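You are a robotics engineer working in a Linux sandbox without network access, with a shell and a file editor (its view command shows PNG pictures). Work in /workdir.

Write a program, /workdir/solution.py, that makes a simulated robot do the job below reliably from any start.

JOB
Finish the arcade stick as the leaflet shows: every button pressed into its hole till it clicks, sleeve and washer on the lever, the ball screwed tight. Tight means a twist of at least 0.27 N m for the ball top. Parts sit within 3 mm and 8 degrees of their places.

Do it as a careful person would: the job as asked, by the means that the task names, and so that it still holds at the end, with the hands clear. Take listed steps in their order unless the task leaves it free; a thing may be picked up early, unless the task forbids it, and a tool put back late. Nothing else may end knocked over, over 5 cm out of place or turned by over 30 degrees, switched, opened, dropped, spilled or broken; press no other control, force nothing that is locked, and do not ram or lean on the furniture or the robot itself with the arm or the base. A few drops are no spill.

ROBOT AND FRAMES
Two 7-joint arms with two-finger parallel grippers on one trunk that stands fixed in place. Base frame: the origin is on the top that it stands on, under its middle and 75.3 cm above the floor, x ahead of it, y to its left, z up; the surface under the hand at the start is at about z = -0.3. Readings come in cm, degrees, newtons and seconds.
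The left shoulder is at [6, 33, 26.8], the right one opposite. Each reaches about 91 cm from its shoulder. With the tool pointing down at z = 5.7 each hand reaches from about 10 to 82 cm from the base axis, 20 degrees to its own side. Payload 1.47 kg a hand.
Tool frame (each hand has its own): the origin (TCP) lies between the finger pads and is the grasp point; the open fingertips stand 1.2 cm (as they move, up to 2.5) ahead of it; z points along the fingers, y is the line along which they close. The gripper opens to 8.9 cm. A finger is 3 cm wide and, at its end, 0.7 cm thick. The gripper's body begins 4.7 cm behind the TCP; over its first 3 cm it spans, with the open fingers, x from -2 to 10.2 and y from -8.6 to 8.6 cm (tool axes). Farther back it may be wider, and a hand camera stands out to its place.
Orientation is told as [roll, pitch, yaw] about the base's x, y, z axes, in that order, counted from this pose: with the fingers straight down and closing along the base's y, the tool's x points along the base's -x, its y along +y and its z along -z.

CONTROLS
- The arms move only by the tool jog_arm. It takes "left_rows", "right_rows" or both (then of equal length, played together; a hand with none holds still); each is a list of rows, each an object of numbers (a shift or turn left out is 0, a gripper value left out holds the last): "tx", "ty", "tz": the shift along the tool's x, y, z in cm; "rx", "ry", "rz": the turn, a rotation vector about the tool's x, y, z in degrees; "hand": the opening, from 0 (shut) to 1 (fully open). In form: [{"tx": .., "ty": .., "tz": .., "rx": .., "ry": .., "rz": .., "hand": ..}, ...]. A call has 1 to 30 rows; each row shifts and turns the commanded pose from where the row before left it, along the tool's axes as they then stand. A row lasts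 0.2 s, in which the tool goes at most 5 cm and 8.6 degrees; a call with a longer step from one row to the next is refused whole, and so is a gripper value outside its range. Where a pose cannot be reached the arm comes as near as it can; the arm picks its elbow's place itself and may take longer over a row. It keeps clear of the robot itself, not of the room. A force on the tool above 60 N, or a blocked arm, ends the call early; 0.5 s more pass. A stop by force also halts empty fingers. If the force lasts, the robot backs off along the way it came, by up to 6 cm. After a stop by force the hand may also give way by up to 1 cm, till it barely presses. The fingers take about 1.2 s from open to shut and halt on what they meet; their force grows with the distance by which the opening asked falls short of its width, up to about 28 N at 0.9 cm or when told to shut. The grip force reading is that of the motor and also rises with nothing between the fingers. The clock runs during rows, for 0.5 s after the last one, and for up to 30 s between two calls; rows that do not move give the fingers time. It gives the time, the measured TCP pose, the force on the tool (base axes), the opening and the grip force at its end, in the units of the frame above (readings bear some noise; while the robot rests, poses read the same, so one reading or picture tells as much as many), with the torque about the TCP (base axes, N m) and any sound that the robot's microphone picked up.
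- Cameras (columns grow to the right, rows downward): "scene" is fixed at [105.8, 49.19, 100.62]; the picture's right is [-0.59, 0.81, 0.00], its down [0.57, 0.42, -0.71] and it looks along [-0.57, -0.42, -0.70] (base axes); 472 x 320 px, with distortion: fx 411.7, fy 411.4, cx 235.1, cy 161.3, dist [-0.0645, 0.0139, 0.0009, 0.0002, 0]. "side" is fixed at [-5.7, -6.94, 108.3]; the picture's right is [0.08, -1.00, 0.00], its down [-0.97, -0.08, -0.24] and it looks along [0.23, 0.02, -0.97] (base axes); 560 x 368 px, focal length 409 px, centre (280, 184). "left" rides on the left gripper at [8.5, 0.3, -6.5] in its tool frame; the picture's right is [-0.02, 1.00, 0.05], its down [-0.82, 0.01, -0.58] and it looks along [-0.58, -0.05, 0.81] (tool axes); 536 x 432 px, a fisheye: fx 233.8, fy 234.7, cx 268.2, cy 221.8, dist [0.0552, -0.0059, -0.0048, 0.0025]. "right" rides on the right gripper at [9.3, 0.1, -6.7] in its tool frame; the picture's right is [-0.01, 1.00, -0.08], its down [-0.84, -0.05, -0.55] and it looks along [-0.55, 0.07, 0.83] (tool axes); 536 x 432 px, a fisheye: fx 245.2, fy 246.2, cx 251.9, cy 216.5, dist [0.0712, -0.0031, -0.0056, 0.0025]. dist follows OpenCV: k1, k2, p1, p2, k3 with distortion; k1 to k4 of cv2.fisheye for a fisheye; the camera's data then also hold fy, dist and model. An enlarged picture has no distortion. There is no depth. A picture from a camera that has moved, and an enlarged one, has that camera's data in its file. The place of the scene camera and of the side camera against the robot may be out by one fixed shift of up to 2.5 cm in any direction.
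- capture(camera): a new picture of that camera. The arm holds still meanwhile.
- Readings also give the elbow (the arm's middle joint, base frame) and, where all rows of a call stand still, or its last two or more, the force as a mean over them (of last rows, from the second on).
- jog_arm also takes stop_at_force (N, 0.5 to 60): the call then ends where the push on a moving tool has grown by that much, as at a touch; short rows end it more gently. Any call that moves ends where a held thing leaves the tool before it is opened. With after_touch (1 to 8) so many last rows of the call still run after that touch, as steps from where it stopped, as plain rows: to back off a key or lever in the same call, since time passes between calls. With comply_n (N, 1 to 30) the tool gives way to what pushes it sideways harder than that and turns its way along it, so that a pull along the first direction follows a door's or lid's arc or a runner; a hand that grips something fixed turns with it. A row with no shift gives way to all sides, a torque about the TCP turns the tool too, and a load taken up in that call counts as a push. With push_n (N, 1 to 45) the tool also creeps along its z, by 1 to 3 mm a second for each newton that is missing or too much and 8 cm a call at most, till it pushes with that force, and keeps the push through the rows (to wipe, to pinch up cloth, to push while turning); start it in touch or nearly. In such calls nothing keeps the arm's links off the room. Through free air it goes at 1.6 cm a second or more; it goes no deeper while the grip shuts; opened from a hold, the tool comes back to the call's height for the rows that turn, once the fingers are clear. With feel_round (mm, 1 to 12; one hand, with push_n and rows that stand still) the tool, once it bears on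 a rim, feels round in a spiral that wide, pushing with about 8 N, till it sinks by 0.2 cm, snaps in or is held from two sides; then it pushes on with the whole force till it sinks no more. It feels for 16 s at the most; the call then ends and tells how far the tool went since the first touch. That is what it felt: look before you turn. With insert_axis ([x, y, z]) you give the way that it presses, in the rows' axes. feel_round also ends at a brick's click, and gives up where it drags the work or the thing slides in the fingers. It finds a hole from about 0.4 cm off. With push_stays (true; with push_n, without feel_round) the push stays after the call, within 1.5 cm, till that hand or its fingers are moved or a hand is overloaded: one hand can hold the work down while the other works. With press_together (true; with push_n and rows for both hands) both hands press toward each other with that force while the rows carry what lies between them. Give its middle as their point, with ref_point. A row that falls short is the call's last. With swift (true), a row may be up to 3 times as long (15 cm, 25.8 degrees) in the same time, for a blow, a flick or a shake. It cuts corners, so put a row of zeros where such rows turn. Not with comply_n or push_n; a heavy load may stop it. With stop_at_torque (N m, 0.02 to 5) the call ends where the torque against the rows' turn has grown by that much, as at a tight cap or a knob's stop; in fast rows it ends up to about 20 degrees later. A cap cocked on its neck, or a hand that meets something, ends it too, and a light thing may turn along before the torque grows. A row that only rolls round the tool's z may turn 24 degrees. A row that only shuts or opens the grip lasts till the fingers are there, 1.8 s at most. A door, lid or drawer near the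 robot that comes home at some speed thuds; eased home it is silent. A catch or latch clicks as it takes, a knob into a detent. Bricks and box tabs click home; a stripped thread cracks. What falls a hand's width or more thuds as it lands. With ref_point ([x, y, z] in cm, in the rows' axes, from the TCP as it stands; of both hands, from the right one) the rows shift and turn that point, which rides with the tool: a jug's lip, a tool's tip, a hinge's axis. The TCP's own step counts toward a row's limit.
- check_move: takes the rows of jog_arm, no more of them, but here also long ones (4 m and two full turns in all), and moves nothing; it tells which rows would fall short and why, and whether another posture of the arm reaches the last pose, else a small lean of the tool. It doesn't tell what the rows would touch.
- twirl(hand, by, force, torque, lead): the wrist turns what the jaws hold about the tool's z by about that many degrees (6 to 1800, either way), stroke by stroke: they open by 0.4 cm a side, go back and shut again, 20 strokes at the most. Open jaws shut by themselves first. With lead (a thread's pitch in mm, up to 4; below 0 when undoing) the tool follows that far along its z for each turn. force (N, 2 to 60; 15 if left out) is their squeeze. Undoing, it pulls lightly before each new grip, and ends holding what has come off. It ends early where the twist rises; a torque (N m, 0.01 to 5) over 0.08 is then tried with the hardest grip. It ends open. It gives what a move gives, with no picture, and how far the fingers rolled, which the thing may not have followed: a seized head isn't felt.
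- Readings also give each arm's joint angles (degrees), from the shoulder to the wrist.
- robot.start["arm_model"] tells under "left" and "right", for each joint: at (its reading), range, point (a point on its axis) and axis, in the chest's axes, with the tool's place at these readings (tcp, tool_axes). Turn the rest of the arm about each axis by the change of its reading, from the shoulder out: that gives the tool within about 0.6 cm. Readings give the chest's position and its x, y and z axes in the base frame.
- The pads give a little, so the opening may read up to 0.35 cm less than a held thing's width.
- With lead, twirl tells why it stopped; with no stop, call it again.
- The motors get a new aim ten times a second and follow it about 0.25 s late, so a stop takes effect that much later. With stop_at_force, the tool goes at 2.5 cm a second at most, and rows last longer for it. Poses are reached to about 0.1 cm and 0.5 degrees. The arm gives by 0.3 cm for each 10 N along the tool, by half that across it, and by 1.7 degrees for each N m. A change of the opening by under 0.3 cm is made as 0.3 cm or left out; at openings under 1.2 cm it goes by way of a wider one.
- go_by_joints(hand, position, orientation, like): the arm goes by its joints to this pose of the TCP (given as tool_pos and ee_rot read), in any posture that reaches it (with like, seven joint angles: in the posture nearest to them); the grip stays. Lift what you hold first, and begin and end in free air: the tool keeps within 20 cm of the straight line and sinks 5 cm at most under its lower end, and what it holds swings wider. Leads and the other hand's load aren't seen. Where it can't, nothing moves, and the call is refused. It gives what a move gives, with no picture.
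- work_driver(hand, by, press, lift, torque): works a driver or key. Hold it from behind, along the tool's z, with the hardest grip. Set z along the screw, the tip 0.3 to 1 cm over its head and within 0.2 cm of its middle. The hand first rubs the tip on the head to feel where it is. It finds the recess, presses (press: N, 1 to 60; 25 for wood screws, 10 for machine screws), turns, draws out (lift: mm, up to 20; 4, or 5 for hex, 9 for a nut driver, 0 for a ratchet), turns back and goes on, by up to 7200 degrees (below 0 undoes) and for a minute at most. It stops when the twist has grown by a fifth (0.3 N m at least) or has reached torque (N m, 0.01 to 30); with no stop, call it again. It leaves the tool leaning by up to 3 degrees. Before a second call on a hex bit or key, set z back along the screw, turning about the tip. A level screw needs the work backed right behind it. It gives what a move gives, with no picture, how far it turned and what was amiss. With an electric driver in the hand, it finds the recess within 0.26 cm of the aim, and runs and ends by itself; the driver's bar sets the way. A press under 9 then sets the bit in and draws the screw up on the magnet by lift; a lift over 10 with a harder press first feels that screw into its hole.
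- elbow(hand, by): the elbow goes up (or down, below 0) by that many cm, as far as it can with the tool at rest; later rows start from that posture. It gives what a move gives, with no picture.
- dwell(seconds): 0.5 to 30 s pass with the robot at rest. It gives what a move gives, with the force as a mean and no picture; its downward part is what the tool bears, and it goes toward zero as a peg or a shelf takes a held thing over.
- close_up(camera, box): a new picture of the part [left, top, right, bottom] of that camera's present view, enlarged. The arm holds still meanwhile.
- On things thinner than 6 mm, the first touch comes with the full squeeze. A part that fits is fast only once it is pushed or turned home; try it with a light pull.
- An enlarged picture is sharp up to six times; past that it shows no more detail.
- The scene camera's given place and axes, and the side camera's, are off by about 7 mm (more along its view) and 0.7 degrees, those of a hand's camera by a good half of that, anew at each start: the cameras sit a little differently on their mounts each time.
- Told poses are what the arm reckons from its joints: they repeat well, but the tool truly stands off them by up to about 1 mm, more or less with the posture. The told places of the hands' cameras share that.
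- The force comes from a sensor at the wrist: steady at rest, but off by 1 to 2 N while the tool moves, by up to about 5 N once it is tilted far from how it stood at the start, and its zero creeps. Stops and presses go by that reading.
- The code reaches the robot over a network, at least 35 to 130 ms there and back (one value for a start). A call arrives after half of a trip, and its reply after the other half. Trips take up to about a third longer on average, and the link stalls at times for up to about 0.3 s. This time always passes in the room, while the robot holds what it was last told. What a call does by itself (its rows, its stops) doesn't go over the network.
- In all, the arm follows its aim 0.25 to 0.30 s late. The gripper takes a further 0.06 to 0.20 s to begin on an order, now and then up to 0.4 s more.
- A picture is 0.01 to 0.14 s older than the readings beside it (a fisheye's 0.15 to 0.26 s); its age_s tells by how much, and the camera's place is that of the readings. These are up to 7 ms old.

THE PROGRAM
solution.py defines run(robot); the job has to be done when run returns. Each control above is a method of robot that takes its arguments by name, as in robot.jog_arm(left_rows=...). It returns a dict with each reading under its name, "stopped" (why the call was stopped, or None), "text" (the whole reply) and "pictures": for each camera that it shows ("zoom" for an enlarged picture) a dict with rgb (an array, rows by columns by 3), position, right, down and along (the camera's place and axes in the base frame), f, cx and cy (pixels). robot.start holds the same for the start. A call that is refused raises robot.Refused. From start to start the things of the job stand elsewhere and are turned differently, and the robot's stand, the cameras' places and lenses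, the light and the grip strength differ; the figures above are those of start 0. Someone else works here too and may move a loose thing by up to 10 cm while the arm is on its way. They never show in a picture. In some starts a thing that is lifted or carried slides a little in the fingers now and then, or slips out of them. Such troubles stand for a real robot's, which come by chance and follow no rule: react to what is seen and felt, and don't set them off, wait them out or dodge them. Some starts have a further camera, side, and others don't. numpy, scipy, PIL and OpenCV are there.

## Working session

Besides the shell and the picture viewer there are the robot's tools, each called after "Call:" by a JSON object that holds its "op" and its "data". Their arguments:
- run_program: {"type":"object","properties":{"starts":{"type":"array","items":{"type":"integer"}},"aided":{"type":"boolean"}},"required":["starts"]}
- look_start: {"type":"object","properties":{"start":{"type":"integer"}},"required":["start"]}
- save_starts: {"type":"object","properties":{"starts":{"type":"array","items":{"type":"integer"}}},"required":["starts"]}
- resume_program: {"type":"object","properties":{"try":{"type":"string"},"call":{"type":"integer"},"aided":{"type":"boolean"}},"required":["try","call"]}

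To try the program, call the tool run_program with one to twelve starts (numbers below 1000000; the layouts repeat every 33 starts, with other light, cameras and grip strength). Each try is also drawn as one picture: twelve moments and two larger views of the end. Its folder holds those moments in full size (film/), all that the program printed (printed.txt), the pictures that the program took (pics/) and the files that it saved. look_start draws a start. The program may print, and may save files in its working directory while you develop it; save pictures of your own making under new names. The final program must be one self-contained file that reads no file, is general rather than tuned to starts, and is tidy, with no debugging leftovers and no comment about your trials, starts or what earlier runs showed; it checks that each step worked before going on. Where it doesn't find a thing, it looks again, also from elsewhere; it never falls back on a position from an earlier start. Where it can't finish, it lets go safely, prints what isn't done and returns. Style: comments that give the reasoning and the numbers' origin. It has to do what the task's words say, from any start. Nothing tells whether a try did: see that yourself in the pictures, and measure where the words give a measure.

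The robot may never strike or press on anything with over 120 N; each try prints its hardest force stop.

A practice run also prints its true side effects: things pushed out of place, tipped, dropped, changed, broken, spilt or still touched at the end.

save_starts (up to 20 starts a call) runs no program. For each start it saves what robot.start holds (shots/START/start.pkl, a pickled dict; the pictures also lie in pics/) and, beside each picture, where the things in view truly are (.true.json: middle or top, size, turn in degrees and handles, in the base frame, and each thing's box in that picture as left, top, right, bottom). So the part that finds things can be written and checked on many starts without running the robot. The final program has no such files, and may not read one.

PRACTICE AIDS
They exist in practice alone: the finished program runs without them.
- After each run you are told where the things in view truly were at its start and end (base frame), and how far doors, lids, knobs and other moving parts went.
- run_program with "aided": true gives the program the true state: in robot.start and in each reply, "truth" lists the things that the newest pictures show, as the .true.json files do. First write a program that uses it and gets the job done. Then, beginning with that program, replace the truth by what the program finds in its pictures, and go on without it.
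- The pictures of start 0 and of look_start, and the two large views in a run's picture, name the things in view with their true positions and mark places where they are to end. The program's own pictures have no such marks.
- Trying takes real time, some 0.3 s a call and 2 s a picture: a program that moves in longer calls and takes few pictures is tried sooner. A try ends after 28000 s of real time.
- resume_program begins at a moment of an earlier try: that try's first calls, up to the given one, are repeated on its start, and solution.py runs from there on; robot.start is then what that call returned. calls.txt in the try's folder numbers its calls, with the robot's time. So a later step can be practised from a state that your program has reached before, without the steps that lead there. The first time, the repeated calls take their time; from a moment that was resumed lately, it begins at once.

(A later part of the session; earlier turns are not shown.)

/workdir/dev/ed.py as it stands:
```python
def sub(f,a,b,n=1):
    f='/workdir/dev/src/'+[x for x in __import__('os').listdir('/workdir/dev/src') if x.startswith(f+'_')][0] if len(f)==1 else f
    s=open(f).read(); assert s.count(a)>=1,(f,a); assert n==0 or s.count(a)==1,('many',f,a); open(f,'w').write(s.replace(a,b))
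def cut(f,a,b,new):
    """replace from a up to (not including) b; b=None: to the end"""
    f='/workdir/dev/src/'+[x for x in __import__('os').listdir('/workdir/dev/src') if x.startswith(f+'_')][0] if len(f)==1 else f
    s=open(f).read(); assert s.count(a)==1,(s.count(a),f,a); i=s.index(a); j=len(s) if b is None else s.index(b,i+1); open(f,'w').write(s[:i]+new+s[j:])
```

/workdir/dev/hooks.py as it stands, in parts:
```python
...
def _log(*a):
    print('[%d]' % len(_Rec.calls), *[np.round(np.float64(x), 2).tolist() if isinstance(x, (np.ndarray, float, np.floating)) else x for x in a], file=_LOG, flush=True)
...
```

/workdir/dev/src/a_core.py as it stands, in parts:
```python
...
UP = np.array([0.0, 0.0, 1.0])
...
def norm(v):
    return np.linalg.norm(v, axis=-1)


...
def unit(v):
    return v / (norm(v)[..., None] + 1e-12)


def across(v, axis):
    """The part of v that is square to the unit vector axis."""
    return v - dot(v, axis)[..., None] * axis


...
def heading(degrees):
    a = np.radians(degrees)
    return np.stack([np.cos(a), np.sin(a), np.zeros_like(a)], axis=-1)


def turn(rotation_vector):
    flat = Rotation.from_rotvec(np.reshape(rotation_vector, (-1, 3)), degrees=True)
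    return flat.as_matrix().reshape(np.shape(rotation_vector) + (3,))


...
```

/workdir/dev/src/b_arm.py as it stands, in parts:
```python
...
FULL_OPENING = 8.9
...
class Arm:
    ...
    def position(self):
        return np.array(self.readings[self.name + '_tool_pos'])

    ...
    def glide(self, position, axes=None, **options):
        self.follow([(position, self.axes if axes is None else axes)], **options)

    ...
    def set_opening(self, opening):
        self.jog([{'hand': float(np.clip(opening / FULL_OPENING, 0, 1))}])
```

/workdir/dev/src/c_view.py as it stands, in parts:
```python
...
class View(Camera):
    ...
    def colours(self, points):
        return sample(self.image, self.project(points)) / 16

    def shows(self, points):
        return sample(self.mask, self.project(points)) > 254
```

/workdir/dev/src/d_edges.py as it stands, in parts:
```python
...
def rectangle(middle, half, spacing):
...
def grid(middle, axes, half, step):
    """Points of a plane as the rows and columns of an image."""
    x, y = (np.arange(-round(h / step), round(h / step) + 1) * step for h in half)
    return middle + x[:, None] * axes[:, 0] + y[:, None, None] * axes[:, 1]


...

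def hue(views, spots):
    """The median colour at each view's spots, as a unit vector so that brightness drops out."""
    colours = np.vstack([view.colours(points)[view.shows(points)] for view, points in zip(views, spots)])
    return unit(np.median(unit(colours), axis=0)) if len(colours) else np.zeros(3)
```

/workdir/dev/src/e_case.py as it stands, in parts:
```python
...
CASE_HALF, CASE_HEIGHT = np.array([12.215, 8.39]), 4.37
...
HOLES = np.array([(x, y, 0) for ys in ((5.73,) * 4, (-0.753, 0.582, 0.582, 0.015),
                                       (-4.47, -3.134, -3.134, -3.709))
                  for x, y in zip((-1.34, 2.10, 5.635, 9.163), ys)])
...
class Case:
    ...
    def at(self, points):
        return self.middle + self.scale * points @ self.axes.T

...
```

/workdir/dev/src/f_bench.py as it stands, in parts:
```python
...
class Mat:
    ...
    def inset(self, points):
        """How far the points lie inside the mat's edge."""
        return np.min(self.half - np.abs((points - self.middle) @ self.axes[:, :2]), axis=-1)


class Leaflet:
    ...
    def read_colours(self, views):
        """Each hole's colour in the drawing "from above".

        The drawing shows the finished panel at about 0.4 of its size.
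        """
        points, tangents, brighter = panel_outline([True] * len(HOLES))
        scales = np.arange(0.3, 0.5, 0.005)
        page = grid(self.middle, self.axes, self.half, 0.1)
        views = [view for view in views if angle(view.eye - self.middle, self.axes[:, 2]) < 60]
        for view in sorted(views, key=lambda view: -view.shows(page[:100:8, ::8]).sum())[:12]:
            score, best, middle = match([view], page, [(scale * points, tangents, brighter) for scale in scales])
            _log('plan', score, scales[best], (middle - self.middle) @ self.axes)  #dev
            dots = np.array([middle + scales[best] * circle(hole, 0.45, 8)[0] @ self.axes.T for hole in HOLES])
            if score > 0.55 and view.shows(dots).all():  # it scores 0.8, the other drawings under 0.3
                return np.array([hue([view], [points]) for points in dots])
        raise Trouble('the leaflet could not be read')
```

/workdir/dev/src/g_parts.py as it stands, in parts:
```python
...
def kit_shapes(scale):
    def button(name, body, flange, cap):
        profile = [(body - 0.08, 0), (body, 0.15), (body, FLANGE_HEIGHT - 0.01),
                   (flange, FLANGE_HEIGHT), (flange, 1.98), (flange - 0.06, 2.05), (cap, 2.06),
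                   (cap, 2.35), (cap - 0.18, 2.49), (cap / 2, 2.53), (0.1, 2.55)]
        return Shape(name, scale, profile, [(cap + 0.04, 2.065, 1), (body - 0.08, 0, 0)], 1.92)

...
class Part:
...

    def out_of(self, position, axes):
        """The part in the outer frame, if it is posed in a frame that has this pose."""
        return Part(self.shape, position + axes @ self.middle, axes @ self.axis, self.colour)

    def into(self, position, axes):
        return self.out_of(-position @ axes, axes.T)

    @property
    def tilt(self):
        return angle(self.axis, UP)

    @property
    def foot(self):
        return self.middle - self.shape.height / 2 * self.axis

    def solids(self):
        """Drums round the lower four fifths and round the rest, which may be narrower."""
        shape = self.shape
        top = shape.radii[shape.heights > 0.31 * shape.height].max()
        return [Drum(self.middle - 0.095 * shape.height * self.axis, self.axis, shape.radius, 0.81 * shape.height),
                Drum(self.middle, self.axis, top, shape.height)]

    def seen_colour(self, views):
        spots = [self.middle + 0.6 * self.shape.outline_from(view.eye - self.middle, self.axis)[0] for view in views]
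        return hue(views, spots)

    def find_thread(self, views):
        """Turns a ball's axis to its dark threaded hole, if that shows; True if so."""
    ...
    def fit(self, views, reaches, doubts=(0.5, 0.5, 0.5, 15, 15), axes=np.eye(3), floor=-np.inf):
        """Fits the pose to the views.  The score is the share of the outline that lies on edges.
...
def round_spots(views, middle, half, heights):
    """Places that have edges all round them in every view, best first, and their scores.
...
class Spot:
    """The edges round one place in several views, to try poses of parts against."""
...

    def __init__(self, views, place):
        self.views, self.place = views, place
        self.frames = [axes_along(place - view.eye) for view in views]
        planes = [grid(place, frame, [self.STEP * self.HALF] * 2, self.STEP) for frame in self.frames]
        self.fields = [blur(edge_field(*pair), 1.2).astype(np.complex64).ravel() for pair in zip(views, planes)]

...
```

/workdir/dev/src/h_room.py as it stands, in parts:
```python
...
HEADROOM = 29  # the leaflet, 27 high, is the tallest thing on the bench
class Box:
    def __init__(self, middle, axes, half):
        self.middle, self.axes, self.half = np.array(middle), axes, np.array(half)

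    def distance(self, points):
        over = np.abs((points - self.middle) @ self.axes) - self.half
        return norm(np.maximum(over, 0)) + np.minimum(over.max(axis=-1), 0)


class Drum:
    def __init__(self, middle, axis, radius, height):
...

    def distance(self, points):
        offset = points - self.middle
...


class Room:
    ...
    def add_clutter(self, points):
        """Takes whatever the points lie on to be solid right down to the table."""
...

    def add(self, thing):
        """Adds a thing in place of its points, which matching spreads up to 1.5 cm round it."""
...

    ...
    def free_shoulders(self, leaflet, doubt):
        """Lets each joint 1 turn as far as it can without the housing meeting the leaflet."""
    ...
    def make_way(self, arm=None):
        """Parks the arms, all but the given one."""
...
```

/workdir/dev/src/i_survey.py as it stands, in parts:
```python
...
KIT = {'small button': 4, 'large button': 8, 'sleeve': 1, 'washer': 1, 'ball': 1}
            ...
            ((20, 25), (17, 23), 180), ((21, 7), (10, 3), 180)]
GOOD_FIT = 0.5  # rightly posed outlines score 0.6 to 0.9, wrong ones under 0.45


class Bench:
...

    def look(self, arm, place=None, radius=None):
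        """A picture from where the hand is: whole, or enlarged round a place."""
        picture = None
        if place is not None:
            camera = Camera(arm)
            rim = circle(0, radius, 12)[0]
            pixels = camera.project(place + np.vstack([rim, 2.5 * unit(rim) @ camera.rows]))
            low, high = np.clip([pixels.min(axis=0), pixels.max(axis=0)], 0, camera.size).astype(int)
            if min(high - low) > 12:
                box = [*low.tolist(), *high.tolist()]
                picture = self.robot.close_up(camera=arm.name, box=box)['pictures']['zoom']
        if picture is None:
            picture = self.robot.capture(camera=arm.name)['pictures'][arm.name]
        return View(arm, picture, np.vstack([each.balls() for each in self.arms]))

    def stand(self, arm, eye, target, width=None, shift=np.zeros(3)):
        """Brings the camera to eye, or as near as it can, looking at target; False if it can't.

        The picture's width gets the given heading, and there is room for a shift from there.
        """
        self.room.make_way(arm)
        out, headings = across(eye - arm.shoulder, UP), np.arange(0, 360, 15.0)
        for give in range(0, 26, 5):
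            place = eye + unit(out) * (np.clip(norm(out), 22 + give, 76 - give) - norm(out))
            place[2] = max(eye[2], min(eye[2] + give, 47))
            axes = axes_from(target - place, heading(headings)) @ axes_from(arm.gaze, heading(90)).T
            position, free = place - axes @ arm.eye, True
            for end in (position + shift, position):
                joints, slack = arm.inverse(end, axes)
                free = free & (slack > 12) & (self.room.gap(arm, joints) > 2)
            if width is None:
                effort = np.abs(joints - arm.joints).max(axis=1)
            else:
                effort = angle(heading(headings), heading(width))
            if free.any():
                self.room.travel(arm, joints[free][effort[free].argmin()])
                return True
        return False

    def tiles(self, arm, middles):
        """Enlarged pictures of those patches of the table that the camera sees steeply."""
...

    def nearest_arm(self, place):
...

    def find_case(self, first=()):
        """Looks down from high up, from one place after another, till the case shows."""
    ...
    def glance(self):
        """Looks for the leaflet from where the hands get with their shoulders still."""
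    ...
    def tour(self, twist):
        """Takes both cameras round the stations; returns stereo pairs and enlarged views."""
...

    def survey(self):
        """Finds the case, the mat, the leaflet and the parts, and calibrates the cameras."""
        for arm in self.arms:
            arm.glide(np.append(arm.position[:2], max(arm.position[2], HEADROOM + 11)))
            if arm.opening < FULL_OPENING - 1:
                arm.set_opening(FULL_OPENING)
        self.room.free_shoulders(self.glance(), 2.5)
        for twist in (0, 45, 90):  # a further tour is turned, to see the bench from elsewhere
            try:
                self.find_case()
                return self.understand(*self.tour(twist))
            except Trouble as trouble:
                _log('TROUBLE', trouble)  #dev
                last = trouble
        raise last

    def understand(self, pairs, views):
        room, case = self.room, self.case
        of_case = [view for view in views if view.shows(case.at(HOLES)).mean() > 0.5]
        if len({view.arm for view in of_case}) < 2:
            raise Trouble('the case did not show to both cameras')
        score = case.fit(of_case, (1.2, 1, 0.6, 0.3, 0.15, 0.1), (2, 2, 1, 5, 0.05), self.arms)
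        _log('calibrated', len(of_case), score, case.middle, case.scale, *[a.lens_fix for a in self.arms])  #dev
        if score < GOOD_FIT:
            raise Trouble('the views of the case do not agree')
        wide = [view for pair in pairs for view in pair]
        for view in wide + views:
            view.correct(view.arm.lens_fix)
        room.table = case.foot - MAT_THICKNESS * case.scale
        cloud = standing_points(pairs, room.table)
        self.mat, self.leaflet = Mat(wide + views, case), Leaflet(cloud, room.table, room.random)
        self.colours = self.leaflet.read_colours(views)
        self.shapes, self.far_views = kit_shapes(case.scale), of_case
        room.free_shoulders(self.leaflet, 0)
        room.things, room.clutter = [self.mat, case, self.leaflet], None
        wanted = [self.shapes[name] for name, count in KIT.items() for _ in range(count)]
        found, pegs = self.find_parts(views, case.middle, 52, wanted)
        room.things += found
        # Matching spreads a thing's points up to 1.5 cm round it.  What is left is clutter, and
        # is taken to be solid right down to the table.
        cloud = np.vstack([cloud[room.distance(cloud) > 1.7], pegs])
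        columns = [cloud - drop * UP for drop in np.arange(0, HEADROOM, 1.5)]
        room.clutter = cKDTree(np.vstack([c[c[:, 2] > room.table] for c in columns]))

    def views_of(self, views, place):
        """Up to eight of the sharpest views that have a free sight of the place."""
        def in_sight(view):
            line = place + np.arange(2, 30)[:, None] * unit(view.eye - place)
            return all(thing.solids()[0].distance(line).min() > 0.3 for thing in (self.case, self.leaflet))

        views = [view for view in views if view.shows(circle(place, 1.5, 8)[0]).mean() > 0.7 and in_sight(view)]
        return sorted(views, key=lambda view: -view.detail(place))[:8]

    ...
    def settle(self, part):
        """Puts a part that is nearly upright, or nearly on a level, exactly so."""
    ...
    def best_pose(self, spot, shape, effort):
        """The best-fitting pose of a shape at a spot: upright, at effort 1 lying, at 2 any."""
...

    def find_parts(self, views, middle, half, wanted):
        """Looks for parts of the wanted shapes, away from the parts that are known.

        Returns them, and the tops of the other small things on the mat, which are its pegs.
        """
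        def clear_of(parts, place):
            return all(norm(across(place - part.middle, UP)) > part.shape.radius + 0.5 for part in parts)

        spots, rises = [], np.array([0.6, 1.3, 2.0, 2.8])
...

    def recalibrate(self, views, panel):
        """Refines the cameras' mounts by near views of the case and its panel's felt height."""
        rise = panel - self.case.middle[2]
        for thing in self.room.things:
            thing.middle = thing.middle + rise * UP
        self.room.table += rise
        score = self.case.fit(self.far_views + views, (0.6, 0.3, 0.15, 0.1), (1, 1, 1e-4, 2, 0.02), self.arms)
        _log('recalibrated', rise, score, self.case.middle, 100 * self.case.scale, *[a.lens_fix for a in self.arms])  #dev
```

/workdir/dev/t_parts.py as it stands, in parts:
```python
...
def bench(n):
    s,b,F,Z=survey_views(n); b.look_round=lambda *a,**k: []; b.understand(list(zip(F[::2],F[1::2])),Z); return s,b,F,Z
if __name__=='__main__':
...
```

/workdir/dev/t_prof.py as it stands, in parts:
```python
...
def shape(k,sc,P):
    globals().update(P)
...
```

View /workdir/dev/m.png

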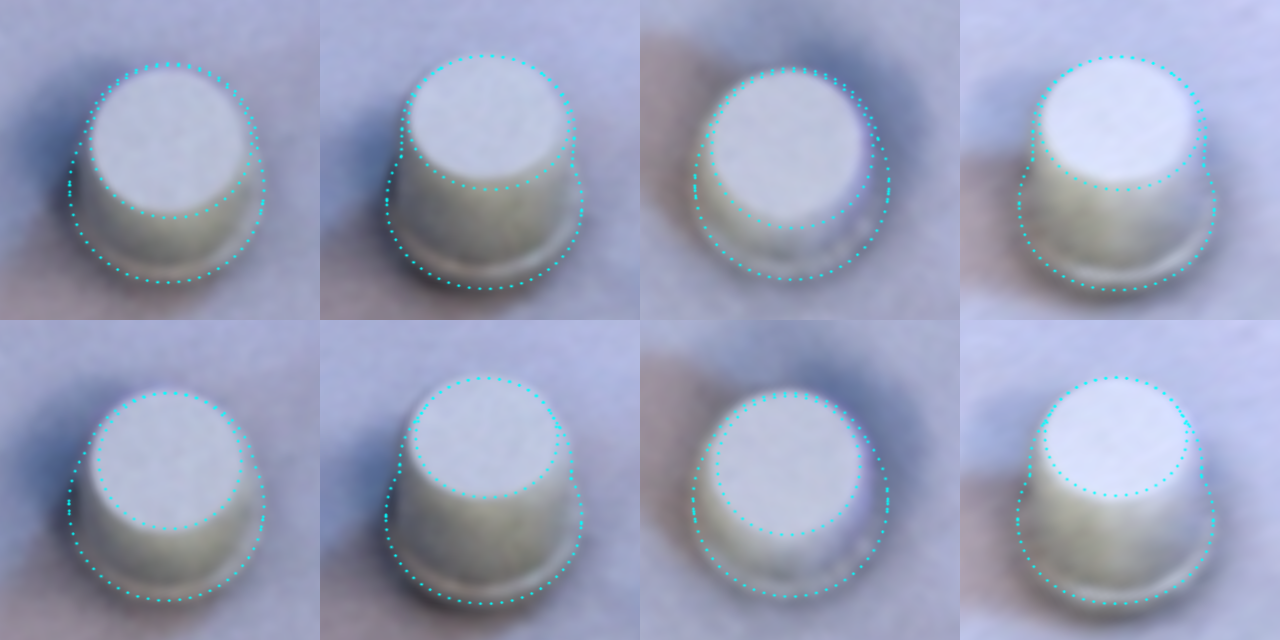

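```bash
cd /workdir/dev; export OMP_NUM_THREADS=1; cat > p3.py <<'E'
from ed import *
sub('g','profile = [(body - 0.08, 0), (body, 0.15)','profile = [(body - 0.15, 0), (body, 0.15)')
sub('g','(body - 0.08, 0, 0)], 1.92)','(body - 0.15, 0, 0)], 1.92)')
sub('d','''    """The median colour at each view's spots, as a unit vector so that brightness drops out."""''','''    """The median colour at each view's spots.  Hues are compared by the angle between colours."""''')
sub('d','return unit(np.median(unit(colours), axis=0)) if len(colours) else np.zeros(3)','return np.median(unit(colours), axis=0) * np.median(norm(colours)) if len(colours) else np.zeros(3)')
sub('d','def hue(views, spots)','def median_colour(views, spots)')
sub('f','hue([view], [points])','median_colour([view], [points])')
sub('g','return hue(views, spots)','return median_colour(views, spots)')
sub('i','''GOOD_FIT = 0.5  # rightly posed outlines score 0.6 to 0.9, wrong ones under 0.45
''','''# From close by, rightly posed outlines score 0.65 to 0.95 and wrong ones under 0.45.  From far off
# the two ranges meet, so a part that scores under SURE_FIT there gets a closer look.
GOOD_FIT, SURE_FIT = 0.5, 0.62
''')
sub('i','''    def look(self, arm, place=None, radius=None):''','''    @property
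    def missing(self):
        """The shapes of which some part is neither in its seat nor known to lie somewhere."""
        known = [part.shape.name for part in self.parts + self.case.fitted]
        return [self.shapes[name] for name, count in KIT.items() if known.count(name) < count]

    def look(self, arm, place=None, radius=None):''')
sub('i','''        self.room.make_way(arm)
        out, headings =''','''        out, headings =''')
sub('i','''    def stand(self, arm, eye, target, width=None, shift=np.zeros(3)):
''','''    def stand(self, arm, *view):
        """Points the arm's camera, with the other arm out of the way."""
        self.room.make_way(arm)
        return self.point_camera(arm, *view)

    def point_camera(self, arm, eye, target, width=None, shift=np.zeros(3)):
''')
cut('i','    def survey(self):','    def understand','''    def get_ready(self):
        """Lifts and opens the hands, and finds out how far the shoulders may turn."""
        for arm in self.arms:
            arm.glide(np.append(arm.position[:2], max(arm.position[2], HEADROOM + 11)))
            if arm.opening < FULL_OPENING - 1:
                arm.set_opening(FULL_OPENING)
        self.room.free_shoulders(self.glance(), 2.5)  # a glance may be that far off

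    def survey(self, twist):
        """Finds the case, the mat, the leaflet and the parts, and calibrates the cameras."""
        self.find_case()
        self.understand(*self.tour(twist))

''')
cut('i','        room.things, room.clutter = [self.mat, case','    def views_of','''        room.things, room.clutter = [], None
        room.add_clutter(cloud[room.distance(cloud) > 1.7])
        for thing in (self.mat, case, self.leaflet):
            room.add(thing)
        self.collect(views, case.middle, 52, SURE_FIT)

''')
cut('i','    def find_parts(self','    def recalibrate','''    def is_taken(self, place, margin):
        """Whether a known part lies within the margin of that place, as seen from above."""
        return any(norm(across(place - part.middle, UP)) < part.shape.radius + margin
                   for part in self.parts + self.case.fitted)

    def find_spots(self, views, middle, half):
        """The round things in a square that are no known part, clearest first."""
        found, rises = [], np.array([0.6, 1.3, 2.0, 2.8])
        for level, on_case in ((self.room.table, False), (self.case.middle[2] - 0.5, True)):
            centre, size = (self.case.middle, 15) if on_case and half > 15 else (middle, half)
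            places, scores = round_spots(views, centre, (size, size), level + rises)
            found += [(score, place) for place, score in zip(places, scores)
                      if (self.case.inset(place) > 0) == on_case and not self.is_taken(place, 0.5)
                      and self.leaflet.solids()[0].distance(place) > 0.2]
        found = [(self.views_of(views, place), place, score)
                 for score, place in sorted(found, key=lambda spot: -spot[0])[:110]]
        return [Spot(*spot) for spot in found if len(spot[0]) > 1]

    def find_parts(self, spots, sure):
        """Adds the missing parts that are surely at some spots; gives the other fits, best first."""
        doubtful = []
        for effort in range(3):
            fits, free = [], [spot for spot in spots if not self.is_taken(spot.place, 0.5)]
            for rank, spot in enumerate(free[:(100, 100, 25)[effort]]):
                # Only the sleeve is faint enough to be among the weak spots.
                rivals = [self.best_pose(spot, shape, effort) for shape in self.missing
                          if shape.kind == 'sleeve' or rank < (50, 30, 20)[effort]]
                scores = sorted([0] + [part.score for part in rivals])
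                fits += [(part, spot, part.score - scores[-2]) for part in rivals if part.score > 0.38]
            for part, spot, lead in sorted(fits, key=lambda fit: -fit[0].score):
                if part.shape not in self.missing or self.is_taken(part.middle, 0.3):
                    continue
                part.colour = part.seen_colour(spot.views)
                if self.is_hole(part, spot.views):
                    continue
                if part.score < sure or lead < 0.05:
                    doubtful.append(part)
                    _log('   not', effort, part.shape.name, part.middle, part.tilt, part.score)  #dev
                    continue
                if part.shape.kind == 'ball':
                    part.find_thread(spot.views)
                self.settle(part)
                self.room.add(part)
                _log('found', effort, part.shape.name, part.middle, part.tilt, part.score, round(lead, 2), part.colour.round())  #dev
        return sorted(doubtful, key=lambda part: -part.score)

    def is_hole(self, part, views):
        """A hole in the panel has a part's outline, but only the washer is as dark as the panel."""
        if self.case.inset(part.middle) < -0.5 or part.shape.kind == 'washer':
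            return False
        panel = self.case.at(rectangle(0, CASE_HALF - 0.7, 1)[0])
        return part.colour.max() < 1.3 * median_colour(views, [panel] * len(views)).max()

    def collect(self, views, middle, half, sure):
        """Finds the missing parts in a square, with a closer look at up to six doubtful ones."""
        spots, visited = self.find_spots(views, middle, half), []
        doubtful = self.find_parts(spots, sure)
        # The other small round things on the mat are its pegs, 1.3 cm high.
        pegs = [np.append(spot.place[:2], self.case.foot + 1.3) for spot in spots
                if spot.roundness > 20 and not self.is_taken(spot.place, 1.3)
                and self.mat.inset(spot.place) > 1.5 and self.case.inset(spot.place) < -1.5]
        self.room.add_clutter(np.reshape(pegs, (-1, 3)))
        for guess in doubtful:
            new = all(norm(guess.middle - place) > 3 for place in visited) and len(visited) < 6
            if new and guess.shape in self.missing and not self.is_taken(guess.middle, 0.3):
                visited.append(guess.middle)
                _log('CLOSER', guess.shape.name, guess.middle, guess.score)  #dev
                near = [self.look(arm, guess.middle, 5) for arm in self.go_round(guess.middle, 23, 0)]
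                self.find_parts(self.find_spots(near, guess.middle, 3), GOOD_FIT + 0.05)

    def go_round(self, place, height, twist):
        """Brings a camera to three sides of a place, that high over it; yields its arm at each."""
        arm = self.nearest_arm(place)
        for way in heading(twist + np.array([0, 120, 240])):
            if self.stand(arm, place + 12 * way + height * UP, place):
                yield arm

    def search(self, lost):
        """Looks for a part that isn't where it was thought: close by, then farther out."""
        near = np.append(lost.middle[:2], self.room.table)
        for half, twist in ((15, 0), (32, 60)):
            middles = [near] if half < 20 else grid(near, np.eye(3), (20, 20), 20).reshape(-1, 3)
            views = [self.tiles(arm, middles) for arm in self.go_round(near, 20 + half, twist)]
            self.collect(sum(views, []), near, half, SURE_FIT)
            if lost.shape not in self.missing:
                break

    def take_stock(self, twist):
        """Finds the case and all loose parts afresh, and is stricter about them than before."""
        self.find_case()
        views = self.tour(twist)[1]
        self.case.fit([view for view in views if view.shows(self.case.at(HOLES)).mean() > 0.5],
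                      (1, 0.6, 0.3, 0.15), (2, 2, 0.05, 5, 1e-6))
        self.room.things = [self.mat, self.case, self.leaflet]
        self.collect(views, self.case.middle, 52, SURE_FIT + 0.05)

''')
sub('g','''    def __init__(self, views, place):
        self.views, self.place = views, place
''','''    def __init__(self, views, place, roundness=0):
        self.views, self.place, self.roundness = views, place, roundness
''')
sub('t_parts.py',"b.look_round=lambda *a,**k: []","b.go_round=lambda *a,**k: []")
E
python3 p3.py; (python3 t_parts.py 71 44 38 > /tmp/a.txt 2>&1 &  python3 t_parts.py 90 77 41 > /tmp/b.txt 2>&1; wait); cat /tmp/a.txt /tmp/b.txt | cut -c1-260
```

```text
71 time 30 [('calibrated', 0.93), ('mat', 0.5), ('plan', 0.83), ('thread', 0.0)] 14 clutter 38048
   OFF small white pushbutton [50.0, -20.2, 1.2] 180 large button [ 50.64 -14.97   1.58] 84 [(2, 'small ', 179, 0.56)]
   la0.68 sl0.70 sm0.73 wa0.74 ba0.75 la0.76
   not: [(2, 'small ', [50, -20, 1], 0.56)]
44 time 25 [('calibrated', 0.84), ('mat', 0.46), ('plan', 0.22), ('plan', 0.83)] 13 clutter 29086
   OFF dust washer [45.1, 25.6, 1.4] 0 small button [50.3  21.61  1.44] 0 [(0, 'washer', 3, 0.61), (1, 'washer', 3, 0.61), (2, 'washer', 3, 0.61)]
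   OFF ball top [75.3, 21.7, 0.8] 0 large button [72.33 13.54  0.51] 0 [(0, 'ball', 0, 0.58), (1, 'ball', 0, 0.58), (2, 'ball', 0, 0.58), (2, 'washer', 26, 0.39)]
   sm0.62 sl0.67 sm0.67 la0.71 la0.75 la0.77
   not: [(2, 'washer', [45, 26, 1], 0.61), (0, 'washer', [45, 26, 1], 0.61), (1, 'washer', [45, 26, 1], 0.61), (0, 'ball', [75, 22, 1], 0.58)]
38 time 28 [('calibrated', 0.93), ('mat', 0.52), ('plan', 0.78)] 14 clutter 21323
   OFF ball top [35.9, 45.6, 1.5] 0 washer [46.4  33.85  2.09] 0 [(0, 'ball', 0, 0.6), (0, 'large ', 9, 0.47), (1, 'ball', 0, 0.6), (2, 'ball', 0, 0.6)]
   ba0.63 wa0.63 la0.69 sm0.70 sm0.73 la0.74
   not: [(0, 'ball', [36, 46, 1], 0.6), (1, 'ball', [36, 46, 1], 0.6), (2, 'ball', [36, 46, 1], 0.6), (0, 'large ', [36, 46, 1], 0.47)]
90 time 38 [('calibrated', 0.79), ('mat', 0.5), ('plan', 0.72)] 12 clutter 18672
   OFF shaft sleeve [33.6, -1.0, -0.2] 90 large button [ 50.87 -11.3    1.21] 0 [(1, 'sleeve', 94, 0.54)]
   OFF large blue pushbutton [34.5, -23.9, 0.5] 0 small button [ 46.35 -22.55   1.21] 0 [(0, 'large ', 3, 0.61), (0, 'ball', 0, 0.42), (1, 'ball', 0, 0.42), (2, 'large ', 3, 0.61), (2, 'ball', 0, 0.42)]
   OFF ball top [21.0, 33.5, 0.8] 153 washer [34.58 29.42  1.24] 0 [(0, 'large ', 12, 0.58), (0, 'ball', 0, 0.54), (1, 'ball', 0, 0.54), (2, 'large ', 12, 0.58), (2, 'ball', 0, 0.54)]
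   la0.67 la0.68 sm0.68 sm0.68 ba0.72 la0.72
   not: [(0, 'large ', [34, -24, 0], 0.61), (2, 'large ', [34, -24, 0], 0.61), (0, 'large ', [21, 33, 0], 0.58), (2, 'large ', [21, 33, 0], 0.58)]
77 time 16 [('calibrated', 0.96), ('mat', 0.47), ('plan', 0.81), ('thread', 0.0)] 15 clutter 28535
   wa0.62 ba0.63 sl0.68 sm0.71 sm0.72 la0.76
   not: []
41 time 21 [('calibrated', 0.97), ('mat', 0.44), ('plan', 0.83), ('thread', 0.0)] 15 clutter 26455
   ba0.70 sl0.71 sm0.71 la0.72 wa0.72 la0.74
   not: []
```

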